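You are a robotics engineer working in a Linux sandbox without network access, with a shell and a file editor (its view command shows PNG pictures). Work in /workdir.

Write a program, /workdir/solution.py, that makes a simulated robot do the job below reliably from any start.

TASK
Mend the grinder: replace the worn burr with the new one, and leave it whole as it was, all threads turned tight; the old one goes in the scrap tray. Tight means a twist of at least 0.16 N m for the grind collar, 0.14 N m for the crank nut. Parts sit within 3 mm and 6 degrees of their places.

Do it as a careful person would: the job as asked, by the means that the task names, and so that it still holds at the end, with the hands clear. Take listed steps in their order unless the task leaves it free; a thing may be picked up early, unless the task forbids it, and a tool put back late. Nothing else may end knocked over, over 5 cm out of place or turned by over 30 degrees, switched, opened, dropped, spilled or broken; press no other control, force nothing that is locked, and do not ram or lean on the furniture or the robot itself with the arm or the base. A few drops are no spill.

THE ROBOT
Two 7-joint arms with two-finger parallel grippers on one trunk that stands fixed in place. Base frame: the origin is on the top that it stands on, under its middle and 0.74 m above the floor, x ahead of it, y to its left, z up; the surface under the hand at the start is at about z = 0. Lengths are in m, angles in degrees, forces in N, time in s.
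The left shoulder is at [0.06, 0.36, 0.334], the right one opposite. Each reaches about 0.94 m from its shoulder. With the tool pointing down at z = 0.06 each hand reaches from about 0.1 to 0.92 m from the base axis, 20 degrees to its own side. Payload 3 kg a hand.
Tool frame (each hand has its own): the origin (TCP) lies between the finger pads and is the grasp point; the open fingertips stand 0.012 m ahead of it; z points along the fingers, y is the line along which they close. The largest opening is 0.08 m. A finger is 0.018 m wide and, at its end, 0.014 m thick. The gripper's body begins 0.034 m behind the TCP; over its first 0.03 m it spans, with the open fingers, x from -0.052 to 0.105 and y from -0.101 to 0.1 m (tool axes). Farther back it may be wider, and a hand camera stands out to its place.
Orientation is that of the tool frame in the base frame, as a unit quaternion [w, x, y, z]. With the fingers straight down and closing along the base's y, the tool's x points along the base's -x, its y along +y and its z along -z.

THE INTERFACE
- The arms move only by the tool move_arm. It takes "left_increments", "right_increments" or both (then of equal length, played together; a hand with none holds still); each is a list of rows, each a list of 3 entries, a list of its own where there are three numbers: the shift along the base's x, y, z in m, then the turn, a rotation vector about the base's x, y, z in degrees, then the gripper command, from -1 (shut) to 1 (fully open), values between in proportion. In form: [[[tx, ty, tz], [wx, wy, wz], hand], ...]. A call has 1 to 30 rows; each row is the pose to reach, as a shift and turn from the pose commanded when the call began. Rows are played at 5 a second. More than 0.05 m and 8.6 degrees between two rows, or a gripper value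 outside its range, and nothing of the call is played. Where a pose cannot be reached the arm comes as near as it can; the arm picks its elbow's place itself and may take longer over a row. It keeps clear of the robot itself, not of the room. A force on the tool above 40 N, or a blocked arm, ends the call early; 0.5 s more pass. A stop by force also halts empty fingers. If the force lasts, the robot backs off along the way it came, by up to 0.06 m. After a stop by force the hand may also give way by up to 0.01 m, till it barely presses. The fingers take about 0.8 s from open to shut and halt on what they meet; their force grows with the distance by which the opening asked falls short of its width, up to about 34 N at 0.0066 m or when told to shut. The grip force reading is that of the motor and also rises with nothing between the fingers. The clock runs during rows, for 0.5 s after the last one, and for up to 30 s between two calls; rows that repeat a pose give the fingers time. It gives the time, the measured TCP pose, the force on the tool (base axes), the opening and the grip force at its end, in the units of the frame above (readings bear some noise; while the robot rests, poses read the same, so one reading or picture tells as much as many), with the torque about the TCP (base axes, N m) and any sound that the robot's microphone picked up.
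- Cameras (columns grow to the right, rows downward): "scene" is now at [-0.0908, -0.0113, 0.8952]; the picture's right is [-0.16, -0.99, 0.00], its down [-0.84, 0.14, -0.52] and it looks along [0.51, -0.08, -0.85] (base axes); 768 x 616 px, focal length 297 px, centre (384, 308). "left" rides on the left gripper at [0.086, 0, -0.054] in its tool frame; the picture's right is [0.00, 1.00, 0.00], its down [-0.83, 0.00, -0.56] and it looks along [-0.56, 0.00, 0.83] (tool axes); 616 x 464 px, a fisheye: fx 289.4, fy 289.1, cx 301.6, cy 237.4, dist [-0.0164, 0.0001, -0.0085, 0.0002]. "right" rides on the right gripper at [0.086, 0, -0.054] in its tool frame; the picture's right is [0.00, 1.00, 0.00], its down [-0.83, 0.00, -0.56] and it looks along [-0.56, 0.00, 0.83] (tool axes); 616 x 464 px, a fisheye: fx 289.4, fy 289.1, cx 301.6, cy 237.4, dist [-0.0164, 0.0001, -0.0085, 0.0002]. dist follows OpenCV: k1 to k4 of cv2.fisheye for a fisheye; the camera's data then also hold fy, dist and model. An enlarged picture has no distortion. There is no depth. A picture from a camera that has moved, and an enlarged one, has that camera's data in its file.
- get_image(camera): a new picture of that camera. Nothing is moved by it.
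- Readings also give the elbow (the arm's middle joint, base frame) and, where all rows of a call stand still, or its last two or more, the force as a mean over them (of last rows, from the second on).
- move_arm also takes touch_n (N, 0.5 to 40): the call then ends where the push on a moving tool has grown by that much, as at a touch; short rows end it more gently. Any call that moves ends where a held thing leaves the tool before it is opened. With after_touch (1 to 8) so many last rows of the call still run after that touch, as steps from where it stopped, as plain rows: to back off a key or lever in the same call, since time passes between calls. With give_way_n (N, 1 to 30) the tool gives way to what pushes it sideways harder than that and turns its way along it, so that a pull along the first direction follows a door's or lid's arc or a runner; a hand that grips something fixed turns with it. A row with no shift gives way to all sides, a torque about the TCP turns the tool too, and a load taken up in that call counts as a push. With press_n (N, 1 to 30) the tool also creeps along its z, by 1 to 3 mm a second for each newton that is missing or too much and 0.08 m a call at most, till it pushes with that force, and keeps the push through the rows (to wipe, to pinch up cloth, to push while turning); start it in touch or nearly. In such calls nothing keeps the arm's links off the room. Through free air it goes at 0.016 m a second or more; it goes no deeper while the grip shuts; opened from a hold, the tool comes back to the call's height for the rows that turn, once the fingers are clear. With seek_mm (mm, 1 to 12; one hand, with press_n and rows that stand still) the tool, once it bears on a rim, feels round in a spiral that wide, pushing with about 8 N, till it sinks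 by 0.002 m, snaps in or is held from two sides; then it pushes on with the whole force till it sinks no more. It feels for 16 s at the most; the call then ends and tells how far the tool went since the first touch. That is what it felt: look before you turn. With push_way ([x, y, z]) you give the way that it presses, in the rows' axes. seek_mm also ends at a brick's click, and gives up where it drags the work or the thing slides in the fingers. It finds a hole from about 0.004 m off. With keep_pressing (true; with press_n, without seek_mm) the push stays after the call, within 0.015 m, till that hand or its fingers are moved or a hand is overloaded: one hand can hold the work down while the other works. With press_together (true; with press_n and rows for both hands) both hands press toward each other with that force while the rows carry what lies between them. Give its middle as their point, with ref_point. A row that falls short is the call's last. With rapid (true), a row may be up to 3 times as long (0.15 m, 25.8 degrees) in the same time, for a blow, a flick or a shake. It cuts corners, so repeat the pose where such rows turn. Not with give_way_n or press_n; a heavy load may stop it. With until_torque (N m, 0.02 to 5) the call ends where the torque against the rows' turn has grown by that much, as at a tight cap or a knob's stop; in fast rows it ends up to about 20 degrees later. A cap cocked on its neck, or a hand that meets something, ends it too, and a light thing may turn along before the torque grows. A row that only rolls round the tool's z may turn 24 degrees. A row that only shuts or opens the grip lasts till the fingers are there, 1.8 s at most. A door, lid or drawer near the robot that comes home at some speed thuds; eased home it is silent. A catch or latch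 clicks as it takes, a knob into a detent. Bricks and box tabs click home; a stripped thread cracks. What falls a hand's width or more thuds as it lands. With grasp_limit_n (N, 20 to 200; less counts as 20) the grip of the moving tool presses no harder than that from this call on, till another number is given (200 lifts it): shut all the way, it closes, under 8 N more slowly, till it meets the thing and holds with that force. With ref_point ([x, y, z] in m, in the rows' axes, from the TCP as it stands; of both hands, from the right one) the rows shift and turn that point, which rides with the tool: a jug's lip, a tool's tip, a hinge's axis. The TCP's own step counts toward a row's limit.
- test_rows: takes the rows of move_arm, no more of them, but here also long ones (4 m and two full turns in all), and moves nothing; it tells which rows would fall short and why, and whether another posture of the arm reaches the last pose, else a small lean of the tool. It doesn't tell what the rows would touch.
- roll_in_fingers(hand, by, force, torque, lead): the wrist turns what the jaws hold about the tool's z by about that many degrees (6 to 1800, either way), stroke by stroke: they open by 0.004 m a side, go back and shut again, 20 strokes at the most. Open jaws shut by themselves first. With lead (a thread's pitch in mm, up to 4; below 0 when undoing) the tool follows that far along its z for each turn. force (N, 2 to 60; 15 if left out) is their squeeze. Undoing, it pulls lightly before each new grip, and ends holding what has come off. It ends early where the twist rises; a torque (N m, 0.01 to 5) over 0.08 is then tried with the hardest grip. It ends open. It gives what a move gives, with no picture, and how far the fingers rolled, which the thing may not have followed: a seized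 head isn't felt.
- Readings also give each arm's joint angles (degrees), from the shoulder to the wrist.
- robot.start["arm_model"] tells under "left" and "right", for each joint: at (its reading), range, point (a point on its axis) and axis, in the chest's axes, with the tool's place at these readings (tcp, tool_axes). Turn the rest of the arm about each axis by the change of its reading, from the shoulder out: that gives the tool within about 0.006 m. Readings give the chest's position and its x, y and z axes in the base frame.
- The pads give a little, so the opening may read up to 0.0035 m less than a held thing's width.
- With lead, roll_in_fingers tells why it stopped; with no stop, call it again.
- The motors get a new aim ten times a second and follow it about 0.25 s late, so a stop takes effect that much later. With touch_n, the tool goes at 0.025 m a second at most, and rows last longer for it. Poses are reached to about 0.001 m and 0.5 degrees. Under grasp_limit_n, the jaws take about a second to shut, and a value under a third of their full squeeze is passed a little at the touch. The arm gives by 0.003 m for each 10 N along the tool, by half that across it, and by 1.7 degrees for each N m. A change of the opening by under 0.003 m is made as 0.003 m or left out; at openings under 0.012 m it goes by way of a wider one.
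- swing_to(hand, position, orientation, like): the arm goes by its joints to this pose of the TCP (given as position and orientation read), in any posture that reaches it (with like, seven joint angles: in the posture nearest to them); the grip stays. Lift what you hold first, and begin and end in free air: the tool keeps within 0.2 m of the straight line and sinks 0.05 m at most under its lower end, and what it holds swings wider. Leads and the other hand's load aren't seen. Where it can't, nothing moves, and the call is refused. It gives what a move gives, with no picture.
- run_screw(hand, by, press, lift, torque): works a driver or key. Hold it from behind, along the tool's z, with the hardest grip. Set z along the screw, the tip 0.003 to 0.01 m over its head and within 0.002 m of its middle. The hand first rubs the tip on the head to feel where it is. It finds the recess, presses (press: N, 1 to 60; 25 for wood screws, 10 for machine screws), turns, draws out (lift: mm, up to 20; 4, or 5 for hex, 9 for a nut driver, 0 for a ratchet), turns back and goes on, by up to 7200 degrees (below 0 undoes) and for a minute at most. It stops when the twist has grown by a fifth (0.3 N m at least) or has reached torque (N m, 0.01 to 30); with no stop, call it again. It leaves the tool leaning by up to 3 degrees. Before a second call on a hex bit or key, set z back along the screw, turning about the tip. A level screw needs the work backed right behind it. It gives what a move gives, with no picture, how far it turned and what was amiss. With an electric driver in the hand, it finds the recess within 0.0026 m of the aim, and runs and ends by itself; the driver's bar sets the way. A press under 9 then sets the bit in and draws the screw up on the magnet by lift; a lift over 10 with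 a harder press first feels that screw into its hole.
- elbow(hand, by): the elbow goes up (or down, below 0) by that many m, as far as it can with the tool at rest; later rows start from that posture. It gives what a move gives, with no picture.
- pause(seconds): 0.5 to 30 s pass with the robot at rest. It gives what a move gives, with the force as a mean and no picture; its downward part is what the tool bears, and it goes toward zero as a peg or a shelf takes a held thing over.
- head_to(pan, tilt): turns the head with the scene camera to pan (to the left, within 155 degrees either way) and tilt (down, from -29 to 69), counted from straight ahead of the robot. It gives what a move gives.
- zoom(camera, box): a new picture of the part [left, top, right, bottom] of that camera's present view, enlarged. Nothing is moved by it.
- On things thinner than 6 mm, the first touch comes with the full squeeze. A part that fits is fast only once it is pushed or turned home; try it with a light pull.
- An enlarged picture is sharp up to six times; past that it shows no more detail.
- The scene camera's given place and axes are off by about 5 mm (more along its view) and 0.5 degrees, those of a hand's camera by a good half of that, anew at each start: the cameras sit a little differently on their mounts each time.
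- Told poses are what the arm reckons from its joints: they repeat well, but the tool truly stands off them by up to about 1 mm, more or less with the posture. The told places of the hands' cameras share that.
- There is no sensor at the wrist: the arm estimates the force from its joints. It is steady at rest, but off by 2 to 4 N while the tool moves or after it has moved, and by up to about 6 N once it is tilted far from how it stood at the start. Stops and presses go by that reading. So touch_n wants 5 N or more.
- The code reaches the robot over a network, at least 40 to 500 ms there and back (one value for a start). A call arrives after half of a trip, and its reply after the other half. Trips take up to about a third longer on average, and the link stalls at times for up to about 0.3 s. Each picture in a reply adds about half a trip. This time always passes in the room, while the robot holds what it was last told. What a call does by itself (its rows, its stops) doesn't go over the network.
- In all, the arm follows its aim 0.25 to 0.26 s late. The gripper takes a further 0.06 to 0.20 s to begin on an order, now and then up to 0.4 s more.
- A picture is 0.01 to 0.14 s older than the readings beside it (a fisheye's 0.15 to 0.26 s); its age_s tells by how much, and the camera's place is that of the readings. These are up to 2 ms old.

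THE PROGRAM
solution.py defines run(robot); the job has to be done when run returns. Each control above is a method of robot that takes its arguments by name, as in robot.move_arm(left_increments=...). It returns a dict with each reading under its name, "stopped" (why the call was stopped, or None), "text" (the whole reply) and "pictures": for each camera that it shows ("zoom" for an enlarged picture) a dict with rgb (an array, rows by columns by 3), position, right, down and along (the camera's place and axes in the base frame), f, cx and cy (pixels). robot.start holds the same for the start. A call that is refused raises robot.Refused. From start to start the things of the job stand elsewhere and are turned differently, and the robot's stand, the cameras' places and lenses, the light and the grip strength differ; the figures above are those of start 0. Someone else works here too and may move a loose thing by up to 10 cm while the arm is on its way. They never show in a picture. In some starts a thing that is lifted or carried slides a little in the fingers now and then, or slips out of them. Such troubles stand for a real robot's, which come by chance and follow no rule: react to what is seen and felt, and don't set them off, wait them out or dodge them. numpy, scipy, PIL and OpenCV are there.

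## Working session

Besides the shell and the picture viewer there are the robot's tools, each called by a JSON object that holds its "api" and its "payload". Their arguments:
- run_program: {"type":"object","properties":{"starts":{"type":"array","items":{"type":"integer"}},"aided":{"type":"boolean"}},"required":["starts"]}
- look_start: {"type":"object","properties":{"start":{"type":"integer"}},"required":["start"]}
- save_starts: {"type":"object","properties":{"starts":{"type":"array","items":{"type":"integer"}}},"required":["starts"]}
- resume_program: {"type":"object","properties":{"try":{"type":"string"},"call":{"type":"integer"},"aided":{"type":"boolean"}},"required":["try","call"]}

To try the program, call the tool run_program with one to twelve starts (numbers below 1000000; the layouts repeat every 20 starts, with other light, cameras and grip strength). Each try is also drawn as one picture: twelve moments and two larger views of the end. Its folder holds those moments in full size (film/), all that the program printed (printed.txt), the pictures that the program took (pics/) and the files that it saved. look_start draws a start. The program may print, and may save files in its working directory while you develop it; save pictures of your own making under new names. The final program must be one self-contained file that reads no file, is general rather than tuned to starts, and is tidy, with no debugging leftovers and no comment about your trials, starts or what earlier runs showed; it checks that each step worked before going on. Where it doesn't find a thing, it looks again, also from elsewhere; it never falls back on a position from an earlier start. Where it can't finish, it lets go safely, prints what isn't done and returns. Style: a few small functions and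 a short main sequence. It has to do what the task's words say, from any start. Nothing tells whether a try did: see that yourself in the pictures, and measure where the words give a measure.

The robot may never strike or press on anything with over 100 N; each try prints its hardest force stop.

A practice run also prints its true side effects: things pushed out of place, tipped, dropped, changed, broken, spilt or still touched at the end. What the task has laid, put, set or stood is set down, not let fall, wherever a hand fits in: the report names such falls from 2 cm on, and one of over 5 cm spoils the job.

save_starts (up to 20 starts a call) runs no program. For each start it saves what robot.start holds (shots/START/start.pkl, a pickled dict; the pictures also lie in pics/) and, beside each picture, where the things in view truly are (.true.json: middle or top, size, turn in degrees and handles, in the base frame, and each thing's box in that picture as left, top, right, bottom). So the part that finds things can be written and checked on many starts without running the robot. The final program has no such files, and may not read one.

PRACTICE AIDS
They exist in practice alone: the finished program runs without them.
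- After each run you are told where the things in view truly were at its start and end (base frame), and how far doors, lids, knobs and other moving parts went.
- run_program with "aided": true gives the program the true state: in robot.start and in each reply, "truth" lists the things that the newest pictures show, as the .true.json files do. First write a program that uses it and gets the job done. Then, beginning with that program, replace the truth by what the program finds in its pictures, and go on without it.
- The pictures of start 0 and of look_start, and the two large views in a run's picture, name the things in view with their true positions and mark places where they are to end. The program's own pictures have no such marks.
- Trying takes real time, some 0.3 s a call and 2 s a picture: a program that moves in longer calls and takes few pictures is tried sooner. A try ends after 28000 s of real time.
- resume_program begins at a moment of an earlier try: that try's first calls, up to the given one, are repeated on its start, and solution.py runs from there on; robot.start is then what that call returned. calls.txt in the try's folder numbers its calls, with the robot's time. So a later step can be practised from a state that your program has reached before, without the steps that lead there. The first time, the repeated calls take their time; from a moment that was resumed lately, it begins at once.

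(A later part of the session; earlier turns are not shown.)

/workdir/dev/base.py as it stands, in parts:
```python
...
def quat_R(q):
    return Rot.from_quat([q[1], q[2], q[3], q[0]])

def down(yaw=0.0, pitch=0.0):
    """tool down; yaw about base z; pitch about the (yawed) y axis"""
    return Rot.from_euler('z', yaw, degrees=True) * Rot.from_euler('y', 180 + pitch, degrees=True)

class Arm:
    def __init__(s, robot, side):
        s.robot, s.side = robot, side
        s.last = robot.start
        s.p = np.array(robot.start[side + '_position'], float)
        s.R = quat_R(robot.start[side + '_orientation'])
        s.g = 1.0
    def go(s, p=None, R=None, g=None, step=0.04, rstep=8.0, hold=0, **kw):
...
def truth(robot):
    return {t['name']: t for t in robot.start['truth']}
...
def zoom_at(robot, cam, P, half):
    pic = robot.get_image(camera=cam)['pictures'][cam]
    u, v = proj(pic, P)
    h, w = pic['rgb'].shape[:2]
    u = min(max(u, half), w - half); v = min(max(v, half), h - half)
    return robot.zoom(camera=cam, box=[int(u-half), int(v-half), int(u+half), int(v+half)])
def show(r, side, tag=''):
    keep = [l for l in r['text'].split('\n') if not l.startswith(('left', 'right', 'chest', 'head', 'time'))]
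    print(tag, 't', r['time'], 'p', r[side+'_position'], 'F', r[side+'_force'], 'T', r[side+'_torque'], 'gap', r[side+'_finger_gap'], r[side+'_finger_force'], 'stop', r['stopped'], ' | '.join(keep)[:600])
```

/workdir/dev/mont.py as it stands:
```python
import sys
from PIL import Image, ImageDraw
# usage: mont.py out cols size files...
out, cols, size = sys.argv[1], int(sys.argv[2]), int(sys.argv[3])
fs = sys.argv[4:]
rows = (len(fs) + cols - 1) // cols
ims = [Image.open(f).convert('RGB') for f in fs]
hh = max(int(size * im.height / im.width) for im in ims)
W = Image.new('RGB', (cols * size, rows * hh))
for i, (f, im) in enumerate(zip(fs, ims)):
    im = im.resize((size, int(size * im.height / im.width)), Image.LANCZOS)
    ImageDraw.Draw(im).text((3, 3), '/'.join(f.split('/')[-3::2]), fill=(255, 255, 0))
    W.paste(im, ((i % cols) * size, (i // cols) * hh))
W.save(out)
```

View /tmp/b.png

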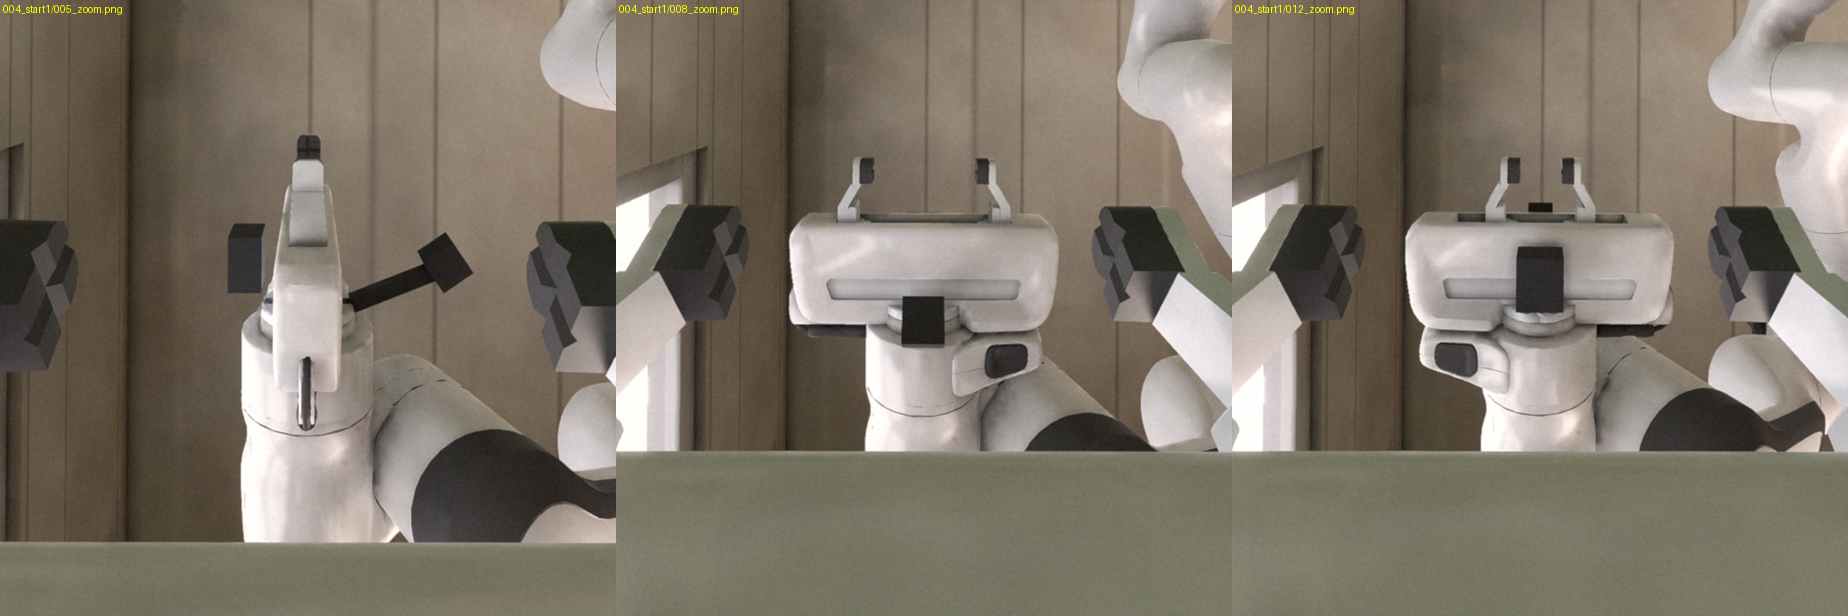

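```bash
cd /workdir && cat > dev/util.py <<'EOF'
import json, numpy as np, cv2, glob, sys
def load(path):
    pic = json.load(open(path[:-4] + '.json'))
    for k in ('position', 'right', 'down', 'along', 'dist'):
        if k in pic: pic[k] = np.array(pic[k])
    pic['rgb'] = cv2.imread(path)[:, :, ::-1].copy()
    return pic
def proj(pic, P):
    d = np.asarray(P, float) - pic['position']
    x, y, z = d @ pic['right'], d @ pic['down'], d @ pic['along']
    if pic.get('model') == 'fisheye':
        r = np.hypot(x, y) + 1e-12; th = np.arctan2(r, z); k = pic['dist']
        t = th * (1 + k[0]*th**2 + k[1]*th**4 + k[2]*th**6 + k[3]*th**8)
        return np.stack([pic['cx'] + pic['f']*t*x/r, pic['cy'] + pic['fy']*t*y/r], -1)
    return np.stack([pic['cx'] + pic['f']*x/z, pic['cy'] + pic['f']*y/z], -1)
def ortho(pic, origin, ex, ey, xr, yr, ppm, grid=0.01):
    """resample the picture on the plane origin + a ex + b ey (b grows upward in the output)"""
    a = np.arange(xr[0], xr[1], 1/ppm); b = np.arange(yr[1], yr[0], -1/ppm)
    A, B = np.meshgrid(a, b)
    P = np.array(origin) + A[..., None]*np.array(ex) + B[..., None]*np.array(ey)
    uv = proj(pic, P).astype(np.float32)
    im = cv2.remap(pic['rgb'], uv[..., 0], uv[..., 1], cv2.INTER_CUBIC)
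    if grid:
        ov = im.copy()
        for g in np.arange(np.ceil(xr[0]/grid), xr[1]/grid):
            u = int(round((g*grid - xr[0])*ppm)); cv2.line(ov, (u, 0), (u, im.shape[0]), (0, 255, 255) if g else (255, 0, 0), 1)
        for g in np.arange(np.ceil(yr[0]/grid), yr[1]/grid):
            v = int(round((yr[1] - g*grid)*ppm)); cv2.line(ov, (0, v), (im.shape[1], v), (0, 255, 255) if g else (255, 0, 0), 1)
        im = cv2.addWeighted(im, 0.7, ov, 0.3, 0)
        for g in np.arange(np.ceil(xr[0]/grid), xr[1]/grid):
            cv2.putText(im, '%d' % round(g*grid*1000), (int((g*grid - xr[0])*ppm)-8, 12), 0, 0.35, (255, 255, 0), 1)
        for g in np.arange(np.ceil(yr[0]/grid), yr[1]/grid):
            cv2.putText(im, '%d' % round(g*grid*1000), (2, int((yr[1] - g*grid)*ppm)+4), 0, 0.35, (255, 255, 0), 1)
    return im
def save(path, im): cv2.imwrite(path, np.ascontiguousarray(im[:, :, ::-1]))
EOF
python3 -c "
import sys; sys.path.insert(0,'dev')
from util import *
p=load('runs/004_start1/pics/005_zoom.png')
a=ortho(p,[0.3997,0.1498-0.012,0.3999],[-1,0,0],[0,0,-1],(-0.07,0.12),(-0.13,0.02),4500)
p=load('runs/004_start1/pics/012_zoom.png')
b=ortho(p,[0.3998,0.0998-0.01,0.3996],[-1,0,0],[0,0,-1],(-0.06,0.11),(-0.13,0.02),4500)
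save('/tmp/a.png',np.hstack([a,b]))
"
```

```text
(no output)
```

View /tmp/a.png

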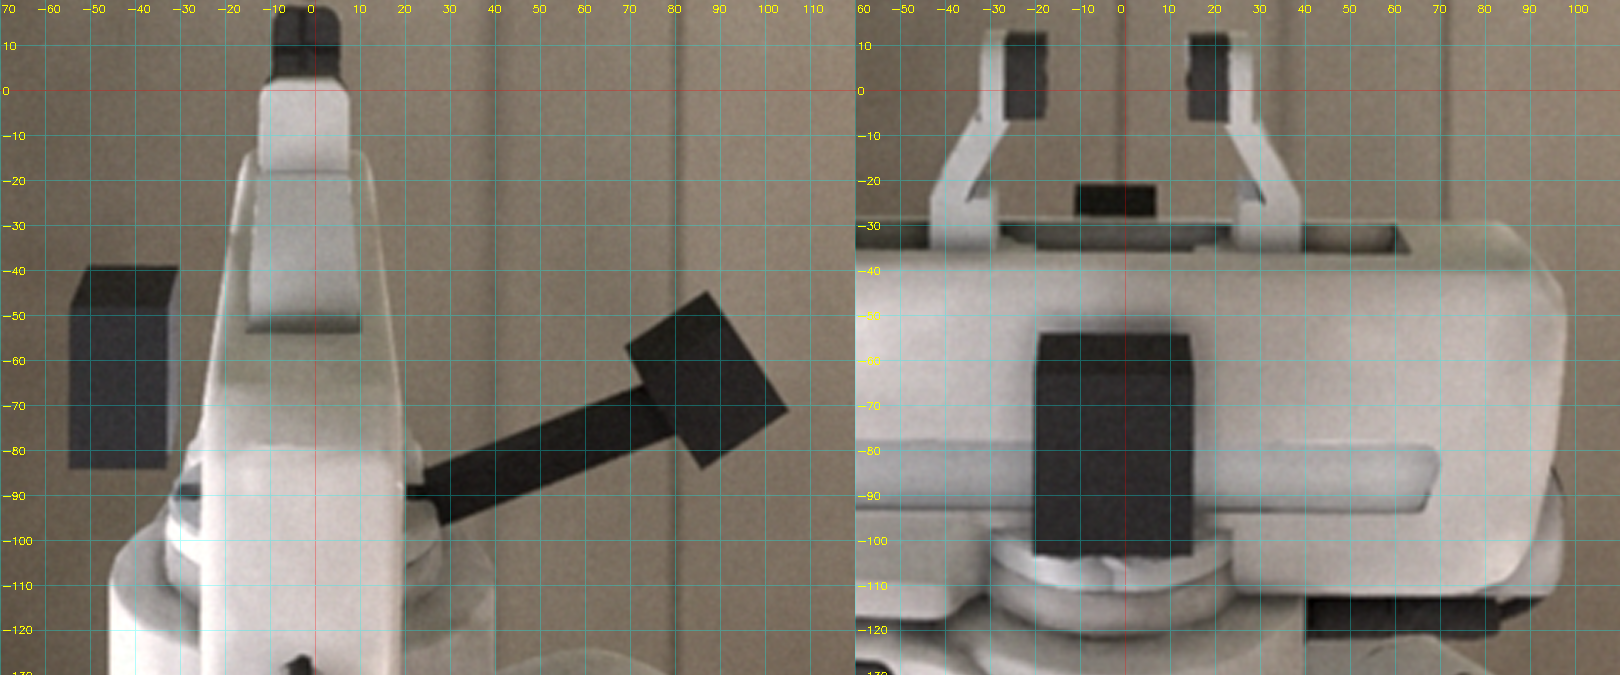

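```bash
cd /workdir && cat >> dev/base.py <<'EOF'
def G(gap): return gap / 0.04 - 1
def sync(a, r):
    a.p = np.array(r[a.side + '_position'], float); a.R = quat_R(r[a.side + '_orientation'])
def tr(robot, names=None):
    r = robot.get_image(camera='scene')
    for t in r['truth']:
        if t['name'] not in ('leaflet', 'mill scrap', 'scrap tray') and (names is None or any(n in t['name'] for n in names)):
            print('      ', t['name'], t.get('centre'), t['size'], t['yaw'], t.get('tilt'), t.get('foot_top_z'), {k: v for k, v in t.items() if k not in ('name','centre','size','yaw','tilt','foot_top_z')} or '')
EOF
cat > dev/e1.py <<'EOF'
def run(robot):
    T = truth(robot)
    R = Arm(robot, 'right'); L = Arm(robot, 'left')
    c = np.array([0.37, 0.0, 0.0])
    R.go([0.35, -0.36, 0.42])
    r = L.go(c + [0, 0, 0.26], down(90), g=G(0.044)); show(r, 'left')
    zoom_at(robot, 'left', c + [0, 0, 0.19], 70)
    r = L.go(c + [0, 0, 0.195], down(90), step=0.02, hold=2); show(r, 'left')
    zoom_at(robot, 'left', c + [0, 0, 0.19], 70)
    for i in range(3):
        r = robot.roll_in_fingers(hand='left', by=-720, lead=-1.0, force=30); show(r, 'left', 'roll')
        print(r['text'])
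        tr(robot, ['nut', 'crank'])
        zoom_at(robot, 'left', c + [0, 0, 0.19], 70)
        if r['left_finger_force'] > 5: break
EOF
cat dev/base.py dev/e1.py > solution.py
```

```text
(no output)
```

{"api": "run_program", "payload": {"starts": [1], "aided": true}}

```text
start 1: the program ran to its end; ended at 212 s after 19 calls; force stops 0; side effects: none; picture: runs/005_start1/film.png
truly, at the start (base frame, m): new burr middle [0.223, -0.244, 0.052], turned 174.0 degrees; hopper cover middle [0.37, 0.0, 0.155], turned -90.0 degrees; grinder crank middle [0.37, -0.038, 0.188], turned -90.0 degrees; grind collar middle [0.37, 0.0, 0.101], turned -90.0 degrees; copper hopper middle [0.37, 0.0, 0.131], turned -90.0 degrees; crank nut middle [0.37, 0.0, 0.189], turned -90.0 degrees; mill scrap top [0.441, 0.25, 0.004], turned -62.0 degrees; leaflet middle [0.609, -0.261, 0.133], turned -90.0 degrees; scrap tray middle [0.441, 0.25, 0.018], turned -62.0 degrees
truly, at the end (base frame, m): new burr middle [0.223, -0.244, 0.052], turned 174.0 degrees; hopper cover middle [0.37, 0.0, 0.155], turned -90.0 degrees; grinder crank middle [0.37, -0.039, 0.187], turned -90.0 degrees; grind collar middle [0.37, 0.0, 0.101], turned -90.0 degrees; copper hopper middle [0.37, 0.0, 0.131], turned -90.0 degrees; crank nut middle [0.37, 0.0, 0.194], turned -66.0 degrees; worn burr middle [0.37, 0.0, 0.128], turned -90.0 degrees; mill scrap top [0.441, 0.25, 0.004], turned -62.0 degrees; scrap tray middle [0.441, 0.25, 0.018], turned -62.0 degrees; leaflet middle [0.609, -0.261, 0.133], turned -90.0 degrees
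0
strokes: 6
       grinder crank [0.37, -0.039, 0.187] [0.099, 0.024, 0.044] -90.0 5 [0.161, 0.214] 
       crank nut [0.37, 0.0, 0.19] [0.025, 0.024, 0.016] -46.0 0 [0.182, 0.198] 
roll t 144.1 p [0.3702, 0.0, 0.1979] F [-0.1, -1.0, -0.1] T [0.23, -0.12, 0.21] gap 0.0375 0.0 stop None fingers rolled: -697.0 | strokes: 6
time: 144.1
left_position: [0.3702, 0.0, 0.1979]
left_orientation: [0.001, 0.549, 0.836, -0.001]
left_force: [-0.1, -1.0, -0.1]
left_mean force: [-0.07, -0.96, -0.03]
left_torque: [0.23, -0.12, 0.21]
left_finger_gap: 0.0375
left_finger_force: 0.0
left_joint angles: [-42.9, 9.7, 91.4, 140.9, -15.0, 40.1, -6.5]
left_elbow: [0.154, 0.3341, 0.646]
right_position: [0.3503, -0.3598, 0.4198]
right_orientation: [0.0, 0.0, 1.0, 0.0]
right_force: [-2.2, -2.7, -1.5]
right_mean force: [-2.16, -2.75, -1.4]
right_torque: [0.39, -0.08, 0.08]
right_finger_gap: 0.0801
right_finger_force: 0.0
right_joint angles: [2.3, -50.1, -1.6, 148.3, -1.3, 81.9, 1.5]
right_elbow: [-0.129, -0.37, 0.6]
chest position: [0.0002, -0.0001, 0.334]
chest axes: [[1.0, 0.0, 0.0], [0.0, 1.0, 0.0], [0.0, 0.0, 1.0]]
head pan, tilt: [-2.8, 62.1]
fingers rolled: -697.0
strokes: 6
       grinder crank [0.37, -0.039, 0.187] [0.099, 0.024, 0.044] -90.0 5 [0.161, 0.214] 
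       crank nut [0.37, 0.0, 0.192] [0.025, 0.024, 0.016] -68.0 0 [0.184, 0.2] 
roll t 211.3 p [0.3705, -0.0004, 0.1994] F [0.5, -1.4, -0.8] T [0.21, 0.18, 0.01] gap 0.0375 0.0 stop None fingers rolled: -720.0 | strokes: 6
time: 211.3
left_position: [0.3705, -0.0004, 0.1994]
left_orientation: [0.002, 0.547, 0.837, 0.0]
left_force: [0.5, -1.4, -0.8]
left_mean force: [0.44, -1.39, -0.84]
left_torque: [0.21, 0.18, 0.01]
left_finger_gap: 0.0375
left_finger_force: 0.0
left_joint angles: [-41.5, 23.8, 90.1, 139.3, -34.2, 45.9, 7.5]
left_elbow: [0.21, 0.3829, 0.6231]
right_position: [0.3503, -0.3597, 0.4197]
right_orientation: [0.0, 0.0, 1.0, 0.0]
right_force: [-2.8, -0.8, -1.7]
right_mean force: [-2.88, -0.75, -1.69]
right_torque: [0.08, -0.14, 0.06]
right_finger_gap: 0.0801
right_finger_force: 0.0
right_joint angles: [2.3, -50.1, -1.6, 148.3, -1.3, 81.8, 1.5]
right_elbow: [-0.129, -0.37, 0.6]
chest position: [0.0002, -0.0001, 0.334]
chest axes: [[1.0, 0.0, 0.0], [0.0, 1.0, 0.0], [0.0, 0.0, 1.0]]
head pan, tilt: [-2.8, 62.1]
fingers rolled: -720.0
strokes: 6
       grinder crank [0.37, -0.039, 0.187] [0.099, 0.024, 0.044] -90.0 5 [0.161, 0.214] 
       crank nut [0.37, 0.0, 0.194] [0.025, 0.024, 0.016] -66.0 0 [0.186, 0.202]
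```

```bash
cd /workdir; d=$(ls -d runs/* | tail -1); cat $d/printed.txt; cat $d/calls.txt; python3 dev/mont.py /tmp/b.png 3 500 $d/pics/*_zoom.png
```

```text
 t 5.4 p [0.37, 0.0004, 0.2596] F [-0.2, -0.3, 0.0] T [0.27, -0.15, 0.21] gap 0.044 0.1 stop None 
 t 7.7 p [0.3695, -0.0005, 0.195] F [-0.8, -0.8, -0.3] T [0.26, -0.1, 0.16] gap 0.044 0.1 stop None 
roll t 70.5 p [0.3703, 0.0011, 0.1963] F [0.3, -0.5, 0.2] T [0.17, -0.12, 0.13] gap 0.0375 0.0 stop None fingers rolled: -403.0 | strokes: 6
time: 70.5
left_position: [0.3703, 0.0011, 0.1963]
left_orientation: [0.0, 0.384, 0.923, -0.003]
left_force: [0.3, -0.5, 0.2]
left_mean force: [0.61, -1.07, -0.28]
left_torque: [0.17, -0.12, 0.13]
left_finger_gap: 0.0375
left_finger_force: 0.0
left_joint angles: [-44.1, 5.3, 92.7, 141.4, -7.9, 39.1, 9.6]
left_elbow: [0.1351, 0.3182, 0.6489]
right_position: [0.3503, -0.3598, 0.4198]
right_orientation: [0.0, 0.0, 1.0, 0.0]
right_force: [-2.6, -4.1, -0.3]
right_mean force: [-2.55, -4.04, -0.34]
right_torque: [0.45, -0.2, 0.12]
right_finger_gap: 0.0801
right_finger_force: 0.0
right_joint angles: [2.3, -50.1, -1.7, 148.3, -1.3, 81.9, 1.5]
right_elbow: [-0.129, -0.37, 0.6]
chest position: [0.0002, -0.0001, 0.334]
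chest axes: [[1.0, 0.0, 0.0], [0.0, 1.0, 0.0], [0.0, 0.0, 1.0]]
head pan, tilt: [-2.8, 62.1]
fingers rolled: -403.0
strokes: 6
       grinder crank [0.37, -0.039, 0.187] [0.099, 0.024, 0.044] -90.0 5 [0.161, 0.214] 
       crank nut [0.37, 0.0, 0.19] [0.025, 0.024, 0.016] -46.0 0 [0.182, 0.198] 
roll t 144.1 p [0.3702, 0.0, 0.1979] F [-0.1, -1.0, -0.1] T [0.23, -0.12, 0.21] gap 0.0375 0.0 stop None fingers rolled: -697.0 | strokes: 6
time: 144.1
left_position: [0.3702, 0.0, 0.1979]
left_orientation: [0.001, 0.549, 0.836, -0.001]
left_force: [-0.1, -1.0, -0.1]
left_mean force: [-0.07, -0.96, -0.03]
left_torque: [0.23, -0.12, 0.21]
left_finger_gap: 0.0375
left_finger_force: 0.0
left_joint angles: [-42.9, 9.7, 91.4, 140.9, -15.0, 40.1, -6.5]
left_elbow: [0.154, 0.3341, 0.646]
right_position: [0.3503, -0.3598, 0.4198]
right_orientation: [0.0, 0.0, 1.0, 0.0]
right_force: [-2.2, -2.7, -1.5]
right_mean force: [-2.16, -2.75, -1.4]
right_torque: [0.39, -0.08, 0.08]
right_finger_gap: 0.0801
right_finger_force: 0.0
right_joint angles: [2.3, -50.1, -1.6, 148.3, -1.3, 81.9, 1.5]
right_elbow: [-0.129, -0.37, 0.6]
chest position: [0.0002, -0.0001, 0.334]
chest axes: [[1.0, 0.0, 0.0], [0.0, 1.0, 0.0], [0.0, 0.0, 1.0]]
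head pan, tilt: [-2.8, 62.1]
fingers rolled: -697.0
strokes: 6
       grinder crank [0.37, -0.039, 0.187] [0.099, 0.024, 0.044] -90.0 5 [0.161, 0.214] 
       crank nut [0.37, 0.0, 0.192] [0.025, 0.024, 0.016] -68.0 0 [0.184, 0.2] 
roll t 211.3 p [0.3705, -0.0004, 0.1994] F [0.5, -1.4, -0.8] T [0.21, 0.18, 0.01] gap 0.0375 0.0 stop None fingers rolled: -720.0 | strokes: 6
time: 211.3
left_position: [0.3705, -0.0004, 0.1994]
left_orientation: [0.002, 0.547, 0.837, 0.0]
left_force: [0.5, -1.4, -0.8]
left_mean force: [0.44, -1.39, -0.84]
left_torque: [0.21, 0.18, 0.01]
left_finger_gap: 0.0375
left_finger_force: 0.0
left_joint angles: [-41.5, 23.8, 90.1, 139.3, -34.2, 45.9, 7.5]
left_elbow: [0.21, 0.3829, 0.6231]
right_position: [0.3503, -0.3597, 0.4197]
right_orientation: [0.0, 0.0, 1.0, 0.0]
right_force: [-2.8, -0.8, -1.7]
right_mean force: [-2.88, -0.75, -1.69]
right_torque: [0.08, -0.14, 0.06]
right_finger_gap: 0.0801
right_finger_force: 0.0
right_joint angles: [2.3, -50.1, -1.6, 148.3, -1.3, 81.8, 1.5]
right_elbow: [-0.129, -0.37, 0.6]
chest position: [0.0002, -0.0001, 0.334]
chest axes: [[1.0, 0.0, 0.0], [0.0, 1.0, 0.0], [0.0, 0.0, 1.0]]
head pan, tilt: [-2.8, 62.1]
fingers rolled: -720.0
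strokes: 6
       grinder crank [0.37, -0.039, 0.187] [0.099, 0.024, 0.044] -90.0 5 [0.161, 0.214] 
       crank nut [0.37, 0.0, 0.194] [0.025, 0.024, 0.016] -66.0 0 [0.186, 0.202] 
1 2.0 s move_arm
2 5.4 s move_arm
3 5.6 s get_image
4 5.8 s zoom
5 7.7 s move_arm
6 7.8 s get_image
7 8.0 s zoom
8 70.5 s roll_in_fingers
9 70.6 s get_image
10 70.8 s get_image
11 71.0 s zoom
12 144.1 s roll_in_fingers
13 144.2 s get_image
14 144.4 s get_image
15 144.6 s zoom
16 211.3 s roll_in_fingers
17 211.5 s get_image
18 211.7 s get_image
19 211.9 s zoom
```

View /tmp/b.png

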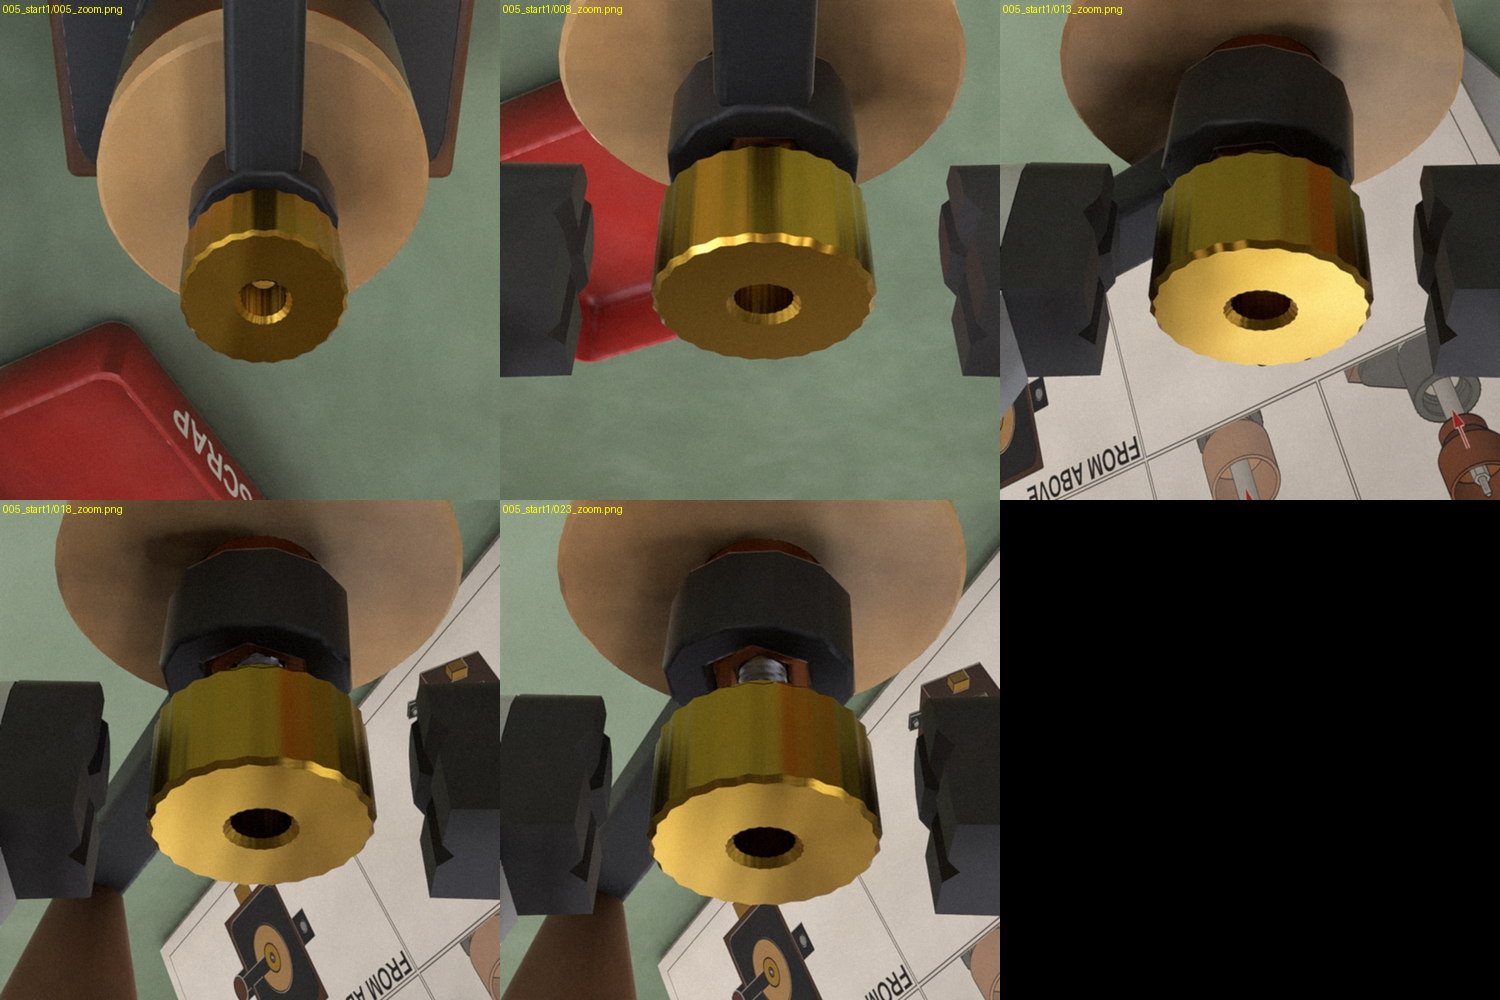

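```bash
cd /workdir && cat > dev/kin.py <<'EOF'
import numpy as np, pickle
from scipy.spatial.transform import Rotation as Rot
from scipy.optimize import least_squares
S = pickle.load(open('/workdir/shots/1/start.pkl', 'rb'))
CH = np.array(S['chest position'])
def down(yaw=0.0, pitch=0.0):
    return Rot.from_euler('z', yaw, degrees=True) * Rot.from_euler('y', 180 + pitch, degrees=True)
def rod(a, t):
    K = np.array([[0,-a[2],a[1]],[a[2],0,-a[0]],[-a[1],a[0],0]])
    return np.eye(3) + np.sin(t)*K + (1-np.cos(t))*K@K
def fk(side, q):
    m = S['arm_model'][side]
    R = np.eye(3); t = np.zeros(3); pts = []; axs = []
    for i in range(7):
        a = np.array(m['axis'][i]); a = a/np.linalg.norm(a); p = np.array(m['point'][i])
        pts.append(R@p + t + CH); axs.append(R@a)
        Ri = rod(a, np.radians(q[i] - m['at'][i]))
        t = R@(p - Ri@p) + t; R = R@Ri
    return R@np.array(m['tcp']) + t + CH, R@np.array(m['tool_axes']).T, np.array(pts), np.array(axs)
def ik(side, p, Rg, q0, center=0.3, it=150):
    rng = np.array(S['arm_model'][side]['range']); mid = rng.mean(1); half = (rng[:,1]-rng[:,0])/2
    q = np.array(q0, float); Rg = Rg.as_matrix()
    for k in range(it):
        t, R, pts, axs = fk(side, q)
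        e = np.r_[p - t, Rot.from_matrix(Rg@R.T).as_rotvec()*0.3]
        J = np.vstack([np.cross(axs, t - pts).T, axs.T*0.3])
        Ji = J.T@np.linalg.inv(J@J.T + 1e-4*np.eye(6))
        u = (q - mid)/half
        dq = Ji@e + (np.eye(7) - Ji@J)@(-center*u**5 - 0.02*np.radians(q)*np.array([0,0,1,0,0,0,0]))*(k < it-10)
        dq = np.clip(dq, -0.2, 0.2)
        q = np.clip(q + np.degrees(dq), rng[:,0], rng[:,1])
    return q, np.linalg.norm(e), np.min(np.minimum(q - rng[:,0], rng[:,1] - q)), pts
if __name__ == '__main__':
    np.set_printoptions(precision=2, suppress=True, linewidth=200)
    for c in ([0.27,0.05],[0.42,-0.1],[0.27,-0.1]):
      for side, yaws in (('left', range(-90, -300, -30)), ('right', range(60, 290, 30))):
        q = S['arm_model'][side]['at']
        q,_,_,_ = ik(side, np.array(c+[0.2]), down(yaws[0], 0), q)
        for y in yaws:
            q, e, mg, pts = ik(side, np.array(c+[0.106]), down(y, 45), q)
            print(c, side, y, q.round(0), 'err %.3f margin %.0f' % (e, mg), 'elbow', pts[3], 'wrist', pts[5])
EOF
python3 dev/kin.py
```

```text
[0.27, 0.05] left -90 [ 55.  19.   9. 132. -21.  73. -11.] err 0.000 margin 42 elbow [0.15 0.21 0.61] wrist [ 0.25 -0.04  0.31]
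[0.27, 0.05] left -120 [ 61.  14.   8. 141. -39.  65. -20.] err 0.000 margin 33 elbow [0.12 0.22 0.62] wrist [ 0.2  -0.01  0.31]
[0.27, 0.05] left -150 [ 62.   8.   8. 151. -62.  53. -26.] err 0.000 margin 23 elbow [0.11 0.24 0.64] wrist [0.17 0.04 0.31]
[0.27, 0.05] left -180 [ 61.   2.   5. 159. -94.  41. -27.] err 0.000 margin 15 elbow [0.1  0.27 0.65] wrist [0.18 0.09 0.31]
[0.27, 0.05] left -210 [  55.    0.    3.  161. -137.   30.  -18.] err 0.000 margin 13 elbow [0.1  0.29 0.65] wrist [0.21 0.12 0.31]
[0.27, 0.05] left -240 [  47.    0.    8.  160. -164.   26.    3.] err 0.119 margin 0 elbow [0.11 0.29 0.65] wrist [0.22 0.12 0.31]
[0.27, 0.05] left -270 [  66.   -1.  -16.  165. -164.   34.   17.] err 0.368 margin 0 elbow [0.11 0.3  0.65] wrist [0.23 0.16 0.3 ]
[0.27, 0.05] right 60 [ 58.  32.   5. 109.  -1.  84.   3.] err 0.000 margin 65 elbow [ 0.18 -0.16  0.56] wrist [0.32 0.12 0.31]
[0.27, 0.05] right 90 [ 63.  30.   6. 112. -18.  82. -11.] err 0.000 margin 62 elbow [ 0.16 -0.15  0.57] wrist [0.25 0.14 0.31]
[0.27, 0.05] right 120 [ 66.  25.   8. 121. -36.  73. -22.] err 0.000 margin 53 elbow [ 0.13 -0.16  0.58] wrist [0.2  0.11 0.31]
[0.27, 0.05] right 150 [ 67.  19.   9. 134. -56.  60. -30.] err 0.000 margin 40 elbow [ 0.12 -0.19  0.61] wrist [0.17 0.06 0.31]
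[0.27, 0.05] right 180 [ 66.  13.   6. 144. -84.  44. -34.] err 0.000 margin 30 elbow [ 0.11 -0.22  0.62] wrist [0.18 0.   0.3 ]
[0.27, 0.05] right 210 [  60.   10.    6.  147. -122.   30.  -28.] err 0.000 margin 27 elbow [ 0.12 -0.24  0.63] wrist [ 0.21 -0.03  0.31]
[0.27, 0.05] right 240 [ -27.   52.   73.  151. -148.   40.  -76.] err 0.000 margin 16 elbow [ 0.33 -0.41  0.51] wrist [ 0.28 -0.11  0.27]
[0.27, 0.05] right 270 [ -34.   69.   66.  145. -135.   20. -130.] err 0.000 margin 29 elbow [ 0.36 -0.47  0.42] wrist [ 0.34 -0.14  0.21]
[0.42, -0.1] left -90 [ 58.  47.   1.  82. -22.  92. -23.] err 0.000 margin 52 elbow [0.21 0.11 0.49] wrist [ 0.39 -0.19  0.31]
[0.42, -0.1] left -120 [ 60.  39.   3.  99. -40.  76. -35.] err 0.000 margin 60 elbow [0.19 0.13 0.53] wrist [ 0.33 -0.16  0.3 ]
[0.42, -0.1] left -150 [ 60.  30.   3. 115. -60.  56. -43.] err 0.000 margin 59 elbow [0.17 0.16 0.57] wrist [ 0.3 -0.1  0.3]
[0.42, -0.1] left -180 [ 59.  25.  -3. 125. -87.  36. -46.] err 0.000 margin 49 elbow [0.17 0.18 0.59] wrist [ 0.32 -0.04  0.3 ]
[0.42, -0.1] left -210 [  34.   25.   17.  126. -127.   23.  -42.] err 0.000 margin 37 elbow [0.22 0.22 0.59] wrist [0.36 0.   0.3 ]
[0.42, -0.1] left -240 [ -22.   60.   64.  127. -139.   26.  -96.] err 0.000 margin 25 elbow [0.36 0.4  0.46] wrist [0.42 0.08 0.25]
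[0.42, -0.1] left -270 [  -5.   50.   40.  119. -102.  -13. -147.] err 0.000 margin 20 elbow [0.35 0.33 0.49] wrist [0.47 0.1  0.2 ]
[0.42, -0.1] right 60 [ 39.  28.   2. 115. -14.  80. -10.] err 0.000 margin 59 elbow [ 0.23 -0.22  0.57] wrist [ 0.45 -0.02  0.31]
[0.42, -0.1] right 90 [ 45.  24.   2. 124. -31.  72. -22.] err 0.000 margin 50 elbow [ 0.2  -0.21  0.59] wrist [ 0.39 -0.01  0.31]
[0.42, -0.1] right 120 [ 47.  17.   2. 136. -52.  59. -30.] err 0.000 margin 38 elbow [ 0.18 -0.23  0.61] wrist [ 0.34 -0.04  0.31]
[0.42, -0.1] right 150 [ 47.  12.  -0. 146. -80.  44. -33.] err 0.000 margin 28 elbow [ 0.16 -0.26  0.63] wrist [ 0.32 -0.09  0.3 ]
[0.42, -0.1] right 180 [  41.    9.   -1.  150. -119.   31.  -27.] err 0.000 margin 24 elbow [ 0.16 -0.28  0.63] wrist [ 0.33 -0.14  0.31]
[0.42, -0.1] right 210 [ -55.   47.   74.  154. -148.   41.  -69.] err 0.000 margin 16 elbow [ 0.27 -0.51  0.53] wrist [ 0.35 -0.23  0.27]
[0.42, -0.1] right 240 [ -65.   70.   67.  148. -139.   23. -126.] err 0.000 margin 25 elbow [ 0.26 -0.61  0.41] wrist [ 0.39 -0.29  0.22]
[0.42, -0.1] right 270 [ -33.   43.   41.  133. -121.  -22. -147.] err 0.000 margin 11 elbow [ 0.31 -0.46  0.52] wrist [ 0.47 -0.3   0.2 ]
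[0.27, -0.1] left -90 [ 65.  37.   7. 100. -17.  87. -11.] err 0.000 margin 62 elbow [0.16 0.12 0.54] wrist [ 0.25 -0.19  0.31]
[0.27, -0.1] left -120 [ 68.  32.   9. 111. -34.  78. -23.] err 0.000 margin 63 elbow [0.14 0.14 0.56] wrist [ 0.19 -0.16  0.31]
[0.27, -0.1] left -150 [ 69.  25.   9. 124. -54.  63. -33.] err 0.000 margin 50 elbow [0.12 0.16 0.59] wrist [ 0.16 -0.11  0.3 ]
[0.27, -0.1] left -180 [ 68.  18.   7. 135. -79.  46. -38.] err 0.000 margin 39 elbow [0.12 0.19 0.61] wrist [ 0.17 -0.05  0.3 ]
[0.27, -0.1] left -210 [  63.   15.    5.  140. -115.   30.  -34.] err 0.000 margin 34 elbow [0.13 0.21 0.62] wrist [ 0.21 -0.01  0.3 ]
[0.27, -0.1] left -240 [ -14.   47.   69.  143. -144.   37.  -70.] err 0.000 margin 20 elbow [0.32 0.35 0.53] wrist [0.28 0.05 0.27]
[0.27, -0.1] left -270 [ -24.   68.   66.  137. -134.   20. -125.] err 0.000 margin 30 elbow [0.37 0.42 0.42] wrist [0.34 0.08 0.22]
[0.27, -0.1] right 60 [ 44.  16.   9. 136.  -7.  73.  -1.] err 0.000 margin 38 elbow [ 0.17 -0.24  0.62] wrist [ 0.31 -0.03  0.31]
[0.27, -0.1] right 90 [ 55.  13.   6. 141. -23.  69. -12.] err 0.000 margin 33 elbow [ 0.14 -0.23  0.62] wrist [ 0.25 -0.01  0.31]
[0.27, -0.1] right 120 [ 59.   9.   8. 149. -42.  61. -20.] err 0.000 margin 25 elbow [ 0.12 -0.25  0.63] wrist [ 0.2  -0.04  0.31]
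[0.27, -0.1] right 150 [ 60.   2.   7. 159. -66.  50. -24.] err 0.000 margin 15 elbow [ 0.1  -0.27  0.65] wrist [ 0.17 -0.09  0.31]
[0.27, -0.1] right 180 [  56.   -3.    6.  166. -101.   39.  -23.] err 0.000 margin 8 elbow [ 0.09 -0.3   0.65] wrist [ 0.18 -0.13  0.31]
[0.27, -0.1] right 210 [  55.   -5.   -1.  168. -145.   30.  -14.] err 0.000 margin 6 elbow [ 0.09 -0.32  0.66] wrist [ 0.21 -0.16  0.31]
[0.27, -0.1] right 240 [ 110.  -63. -111.  169. -159.   33. -102.] err 0.000 margin 5 elbow [ 0.23 -0.61  0.45] wrist [ 0.26 -0.28  0.24]
[0.27, -0.1] right 270 [ 115.  -62. -121.  161. -131.    9. -156.] err 0.000 margin 13 elbow [ 0.25 -0.6   0.45] wrist [ 0.31 -0.3   0.2 ]
```

```bash
cd /workdir && cat >> dev/base.py <<'EOF'
def play(a, poses, **kw):
    """poses: list of (p, yaw-or-R, g) absolute; a.p / a.R is the commanded pose"""
    rows = [[list(map(float, p - a.p)), list(map(float, (R * a.R.inv()).as_rotvec(degrees=True))), float(g)] for p, R, g in poses]
    r = a.robot.move_arm(**{a.side + '_increments': rows}, **kw)
    a.p, a.R, a.g = np.array(poses[-1][0], float), poses[-1][1], poses[-1][2]
    if r['stopped']: sync(a, r)
    return r
def Z(z): return np.array([0, 0, z])
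EOF
cat > dev/e1.py <<'EOF'
def run(robot):
    R = Arm(robot, 'right'); L = Arm(robot, 'left')
    c = np.array([0.37, 0.0, 0.0])
    L.go([0.36, 0.50, 0.45])
    r = R.go(c + [0, 0, 0.26], down(90), g=G(0.036)); show(r, 'right')
    z = 0.195
    r = R.go(c + [0, 0, z], down(90), step=0.02, hold=2); show(r, 'right'); print(r['text'])
    y0, y1 = -30, 220
    y = 90
    op, sh = G(0.034), G(0.016)
    for i in range(16):
        P = [(c + Z(z), down(y), op)]
        n = int(np.ceil(abs(y - y0) / 23))
        P += [(c + Z(z), down(y + (y0 - y) * k / n), op) for k in range(1, n + 1)]
        P += [(c + Z(z), down(y0), op), (c + Z(z), down(y0), sh)]
        P += [(c + Z(z + 0.001 * (y1 - y0) / 360 * k / 11), down(y0 + (y1 - y0) * k / 11), sh) for k in range(1, 12)]
        z += 0.001 * (y1 - y0) / 360; y = y1
        P += [P[-1]] * 2
        r = play(R, P); show(r, 'right', 'stroke %d' % i)
        if i >= 5:
            f0 = r['right_force'][2]
            r = play(R, [(c + Z(z + 0.0025), down(y), sh)] * 3); show(r, 'right', '   pull %.4f' % (z + 0.0025))
            tr(robot, ['nut'])
            if r['right_force'][2] > f0 - 3: break
            r = play(R, [(c + Z(z), down(y), sh)] * 1)
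    print(r['text'])
    zoom_at(robot, 'right', c + [0, 0, 0.19], 70)
EOF
cat dev/base.py dev/e1.py > solution.py
```

```text
(no output)
```

{"api": "run_program", "payload": {"starts": [1], "aided": true}}

```text
start 1: the program ran to its end; ended at 77 s after 25 calls; force stops 0; side effects: mill nut is still touched; picture: runs/006_start1/film.png
truly, at the start (base frame, m): new burr middle [0.223, -0.244, 0.052], turned 174.0 degrees; hopper cover middle [0.37, 0.0, 0.155], turned -90.0 degrees; grinder crank middle [0.37, -0.038, 0.188], turned -90.0 degrees; grind collar middle [0.37, 0.0, 0.101], turned -90.0 degrees; copper hopper middle [0.37, 0.0, 0.131], turned -90.0 degrees; crank nut middle [0.37, 0.0, 0.189], turned -90.0 degrees; mill scrap top [0.441, 0.25, 0.004], turned -62.0 degrees; leaflet middle [0.609, -0.261, 0.133], turned -90.0 degrees; scrap tray middle [0.441, 0.25, 0.018], turned -62.0 degrees
truly, at the end (base frame, m): new burr middle [0.223, -0.244, 0.052], turned 174.0 degrees; hopper cover middle [0.37, 0.0, 0.155], turned -90.0 degrees; grinder crank middle [0.37, -0.039, 0.187], turned -90.0 degrees; grind collar middle [0.37, 0.0, 0.101], turned -90.0 degrees; copper hopper middle [0.37, 0.0, 0.131], turned -90.0 degrees; crank nut middle [0.37, 0.0, 0.197], turned 2.0 degrees; worn burr middle [0.37, 0.0, 0.128], turned -90.0 degrees; mill scrap top [0.441, 0.25, 0.004], turned -62.0 degrees; scrap tray middle [0.441, 0.25, 0.018], turned -62.0 degrees; leaflet middle [0.609, -0.261, 0.133], turned -90.0 degrees
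0.0235 37.2 stop None 
stroke 2 t 27.0 p [0.3701, -0.0003, 0.1967] F [-2.2, -2.3, 1.2] T [0.08, -0.02, 0.05] gap 0.0235 37.8 stop None 
stroke 3 t 33.7 p [0.3699, -0.0005, 0.1977] F [-1.2, -2.2, -0.3] T [0.16, 0.01, 0.04] gap 0.0235 36.6 stop None 
stroke 4 t 40.7 p [0.37, -0.0002, 0.1987] F [-1.8, -1.0, 0.9] T [0.12, -0.01, 0.1] gap 0.0235 37.1 stop None 
stroke 5 t 47.6 p [0.3697, -0.0005, 0.1992] F [-1.0, -5.4, 2.2] T [0.03, -0.01, 0.0] gap 0.0235 36.2 stop None 
   pull 0.2017 t 48.9 p [0.3697, -0.0005, 0.1992] F [1.1, -3.6, -5.3] T [0.06, -0.05, 0.0] gap 0.0235 36.7 stop None 
       crank nut [0.37, 0.0, 0.193] [0.025, 0.024, 0.016] -34.0 0 [0.185, 0.201] 
stroke 6 t 56.9 p [0.37, -0.0003, 0.2001] F [-1.8, -1.6, 1.1] T [0.14, -0.1, 0.14] gap 0.0235 37.3 stop None 
   pull 0.2024 t 58.1 p [0.37, -0.0003, 0.2002] F [-1.3, -0.4, -5.0] T [0.11, -0.14, 0.12] gap 0.0235 37.2 stop None 
       crank nut [0.37, 0.0, 0.194] [0.025, 0.024, 0.016] -142.0 0 [0.186, 0.202] 
stroke 7 t 66.2 p [0.37, -0.0004, 0.2011] F [-2.4, -1.1, 0.5] T [-0.03, -0.11, -0.05] gap 0.0235 37.6 stop None 
   pull 0.2031 t 67.5 p [0.3699, -0.0005, 0.2012] F [-2.4, -1.0, -5.5] T [-0.06, -0.14, -0.06] gap 0.0235 36.5 stop None 
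       crank nut [0.37, 0.0, 0.195] [0.025, 0.024, 0.016] 110.0 0 [0.187, 0.203] 
stroke 8 t 75.4 p [0.3699, -0.0002, 0.2011] F [-3.9, -0.6, -0.9] T [-0.05, -0.31, -0.05] gap 0.0235 36.7 stop None 
   pull 0.2037 t 76.6 p [0.3699, -0.0003, 0.2033] F [-2.8, -0.6, -1.7] T [0.09, -0.23, -0.01] gap 0.0235 36.9 stop None 
       crank nut [0.37, 0.0, 0.197] [0.025, 0.024, 0.016] 2.0 0 [0.189, 0.205] 
time: 76.6
left_position: [0.3611, 0.4999, 0.4496]
left_orientation: [-0.001, 0.0, 1.0, 0.001]
left_force: [0.3, -2.2, -0.9]
left_mean force: [0.19, -2.23, -0.89]
left_torque: [0.45, 0.0, 0.07]
left_finger_gap: 0.0801
left_finger_force: 0.0
left_joint angles: [-6.5, -42.9, -13.3, 138.8, -9.1, 83.4, -15.2]
left_elbow: [-0.097, 0.361, 0.6201]
right_position: [0.3699, -0.0003, 0.2033]
right_orientation: [0.0, 0.94, 0.341, 0.001]
right_force: [-2.8, -0.6, -1.7]
right_mean force: [-2.81, -0.72, -1.61]
right_torque: [0.09, -0.23, -0.01]
right_finger_gap: 0.0235
right_finger_force: 36.9
right_joint angles: [26.3, -1.2, 23.0, 141.1, 0.7, 39.8, -171.1]
right_elbow: [0.108, -0.3, 0.652]
right joints allow a turn about the tool's z of: [290.0, -30.0]
chest position: [0.0002, -0.0001, 0.334]
chest axes: [[1.0, 0.0, 0.0], [0.0, 1.0, 0.0], [0.0, 0.0, 1.0]]
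head pan, tilt: [-2.8, 62.1]
```

```bash
cd /workdir; d=$(ls -d runs/* | tail -1); echo $d; head -40 $d/printed.txt | cut -c1-200; tail -3 $d/calls.txt
```

```text
runs/006_start1
 t 6.0 p [0.3698, 0.0007, 0.2595] F [-1.0, -0.7, 0.0] T [0.08, -0.05, 0.06] gap 0.0358 0.1 stop None 
 t 7.8 p [0.3702, -0.0006, 0.1952] F [-3.4, 1.3, 0.9] T [-0.12, -0.26, 0.13] gap 0.0358 0.1 stop None 
time: 7.8
left_position: [0.361, 0.5, 0.4497]
left_orientation: [-0.001, -0.001, 1.0, 0.0]
left_force: [0.1, -2.0, -0.9]
left_mean force: [0.1, -2.0, -0.89]
left_torque: [0.42, 0.0, 0.07]
left_finger_gap: 0.0801
left_finger_force: 0.0
left_joint angles: [-6.5, -42.9, -13.3, 138.8, -9.1, 83.4, -15.2]
left_elbow: [-0.097, 0.361, 0.6201]
right_position: [0.3702, -0.0006, 0.1952]
right_orientation: [-0.001, 0.708, -0.706, -0.001]
right_force: [-3.4, 1.3, 0.9]
right_mean force: [-3.19, 1.06, 0.63]
right_torque: [-0.12, -0.26, 0.13]
right_finger_gap: 0.0358
right_finger_force: 0.1
right_joint angles: [28.9, -0.1, 20.3, 141.4, 0.2, 38.5, -41.0]
right_elbow: [0.114, -0.2981, 0.65]
right joints allow a turn about the tool's z of: [160.0, -160.0]
chest position: [0.0002, -0.0001, 0.334]
chest axes: [[1.0, 0.0, 0.0], [0.0, 1.0, 0.0], [0.0, 0.0, 1.0]]
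head pan, tilt: [-2.8, 62.1]
stroke 0 t 13.3 p [0.3698, -0.0005, 0.196] F [-2.9, -4.8, -0.6] T [0.14, -0.13, 0.04] gap 0.0235 37.2 stop None 
stroke 1 t 20.2 p [0.3701, -0.0003, 0.1963] F [-1.9, -1.0, 3.2] T [-0.04, -0.13, 0.27] gap 0.0235 37.2 stop None 
stroke 2 t 27.0 p [0.3701, -0.0003, 0.1967] F [-2.2, -2.3, 1.2] T [0.08, -0.02, 0.05] gap 0.0235 37.8 stop None 
stroke 3 t 33.7 p [0.3699, -0.0005, 0.1977] F [-1.2, -2.2, -0.3] T [0.16, 0.01, 0.04] gap 0.0235 36.6 stop None 
stroke 4 t 40.7 p [0.37, -0.0002, 0.1987] F [-1.8, -1.0, 0.9] T [0.12, -0.01, 0.1] gap 0.0235 37.1 stop None 
stroke 5 t 47.6 p [0.3697, -0.0005, 0.1992] F [-1.0, -5.4, 2.2] T [0.03, -0.01, 0.0] gap 0.0235 36.2 stop None 
   pull 0.2017 t 48.9 p [0.3697, -0.0005, 0.1992] F [1.1, -3.6, -5.3] T [0.06, -0.05, 0.0] gap 0.0235 36.7 stop None 
       crank nut [0.37, 0.0, 0.193] [0.025, 0.024, 0.016] -34.0 0 [0.185, 0.201] 
stroke 6 t 56.9 p [0.37, -0.0003, 0.2001] F [-1.8, -1.6, 1.1] T [0.14, -0.1, 0.14] gap 0.0235 37.3 stop None 
   pull 0.2024 t 58.1 p [0.37, -0.0003, 0.2002] F [-1.3, -0.4, -5.0] T [0.11, -0.14, 0.12] gap 0.0235 37.2 stop None 
       crank nut [0.37, 0.0, 0.194] [0.025, 0.024, 0.016] -142.0 0 [0.186, 0.202] 
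stroke 7 t 66.2 p [0.37, -0.0004, 0.2011] F [-2.4, -1.1, 0.5] T [-0.03, -0.11, -0.05] gap 0.0235 37.6 stop None 
   pull 0.2031 t 67.5 p [0.3699, -0.0005, 0.2012] F [-2.4, -1.0, -5.5] T [-0.06, -0.14, -0.06] gap 0.0235 36.5 stop None 
       crank nut [0.37, 0.0, 0.195] [0.025, 0.024, 0.016] 110.0 0 [0.187, 0.203] 
stroke 8 t 75.4 p [0.3699, -0.0002, 0.2011] F [-3.9, -0.6, -0.9] T [-0.05, -0.31, -0.05] gap 0.0235 36.7 stop None 
23 76.8 s get_image
24 77.0 s get_image
25 77.2 s zoom
```

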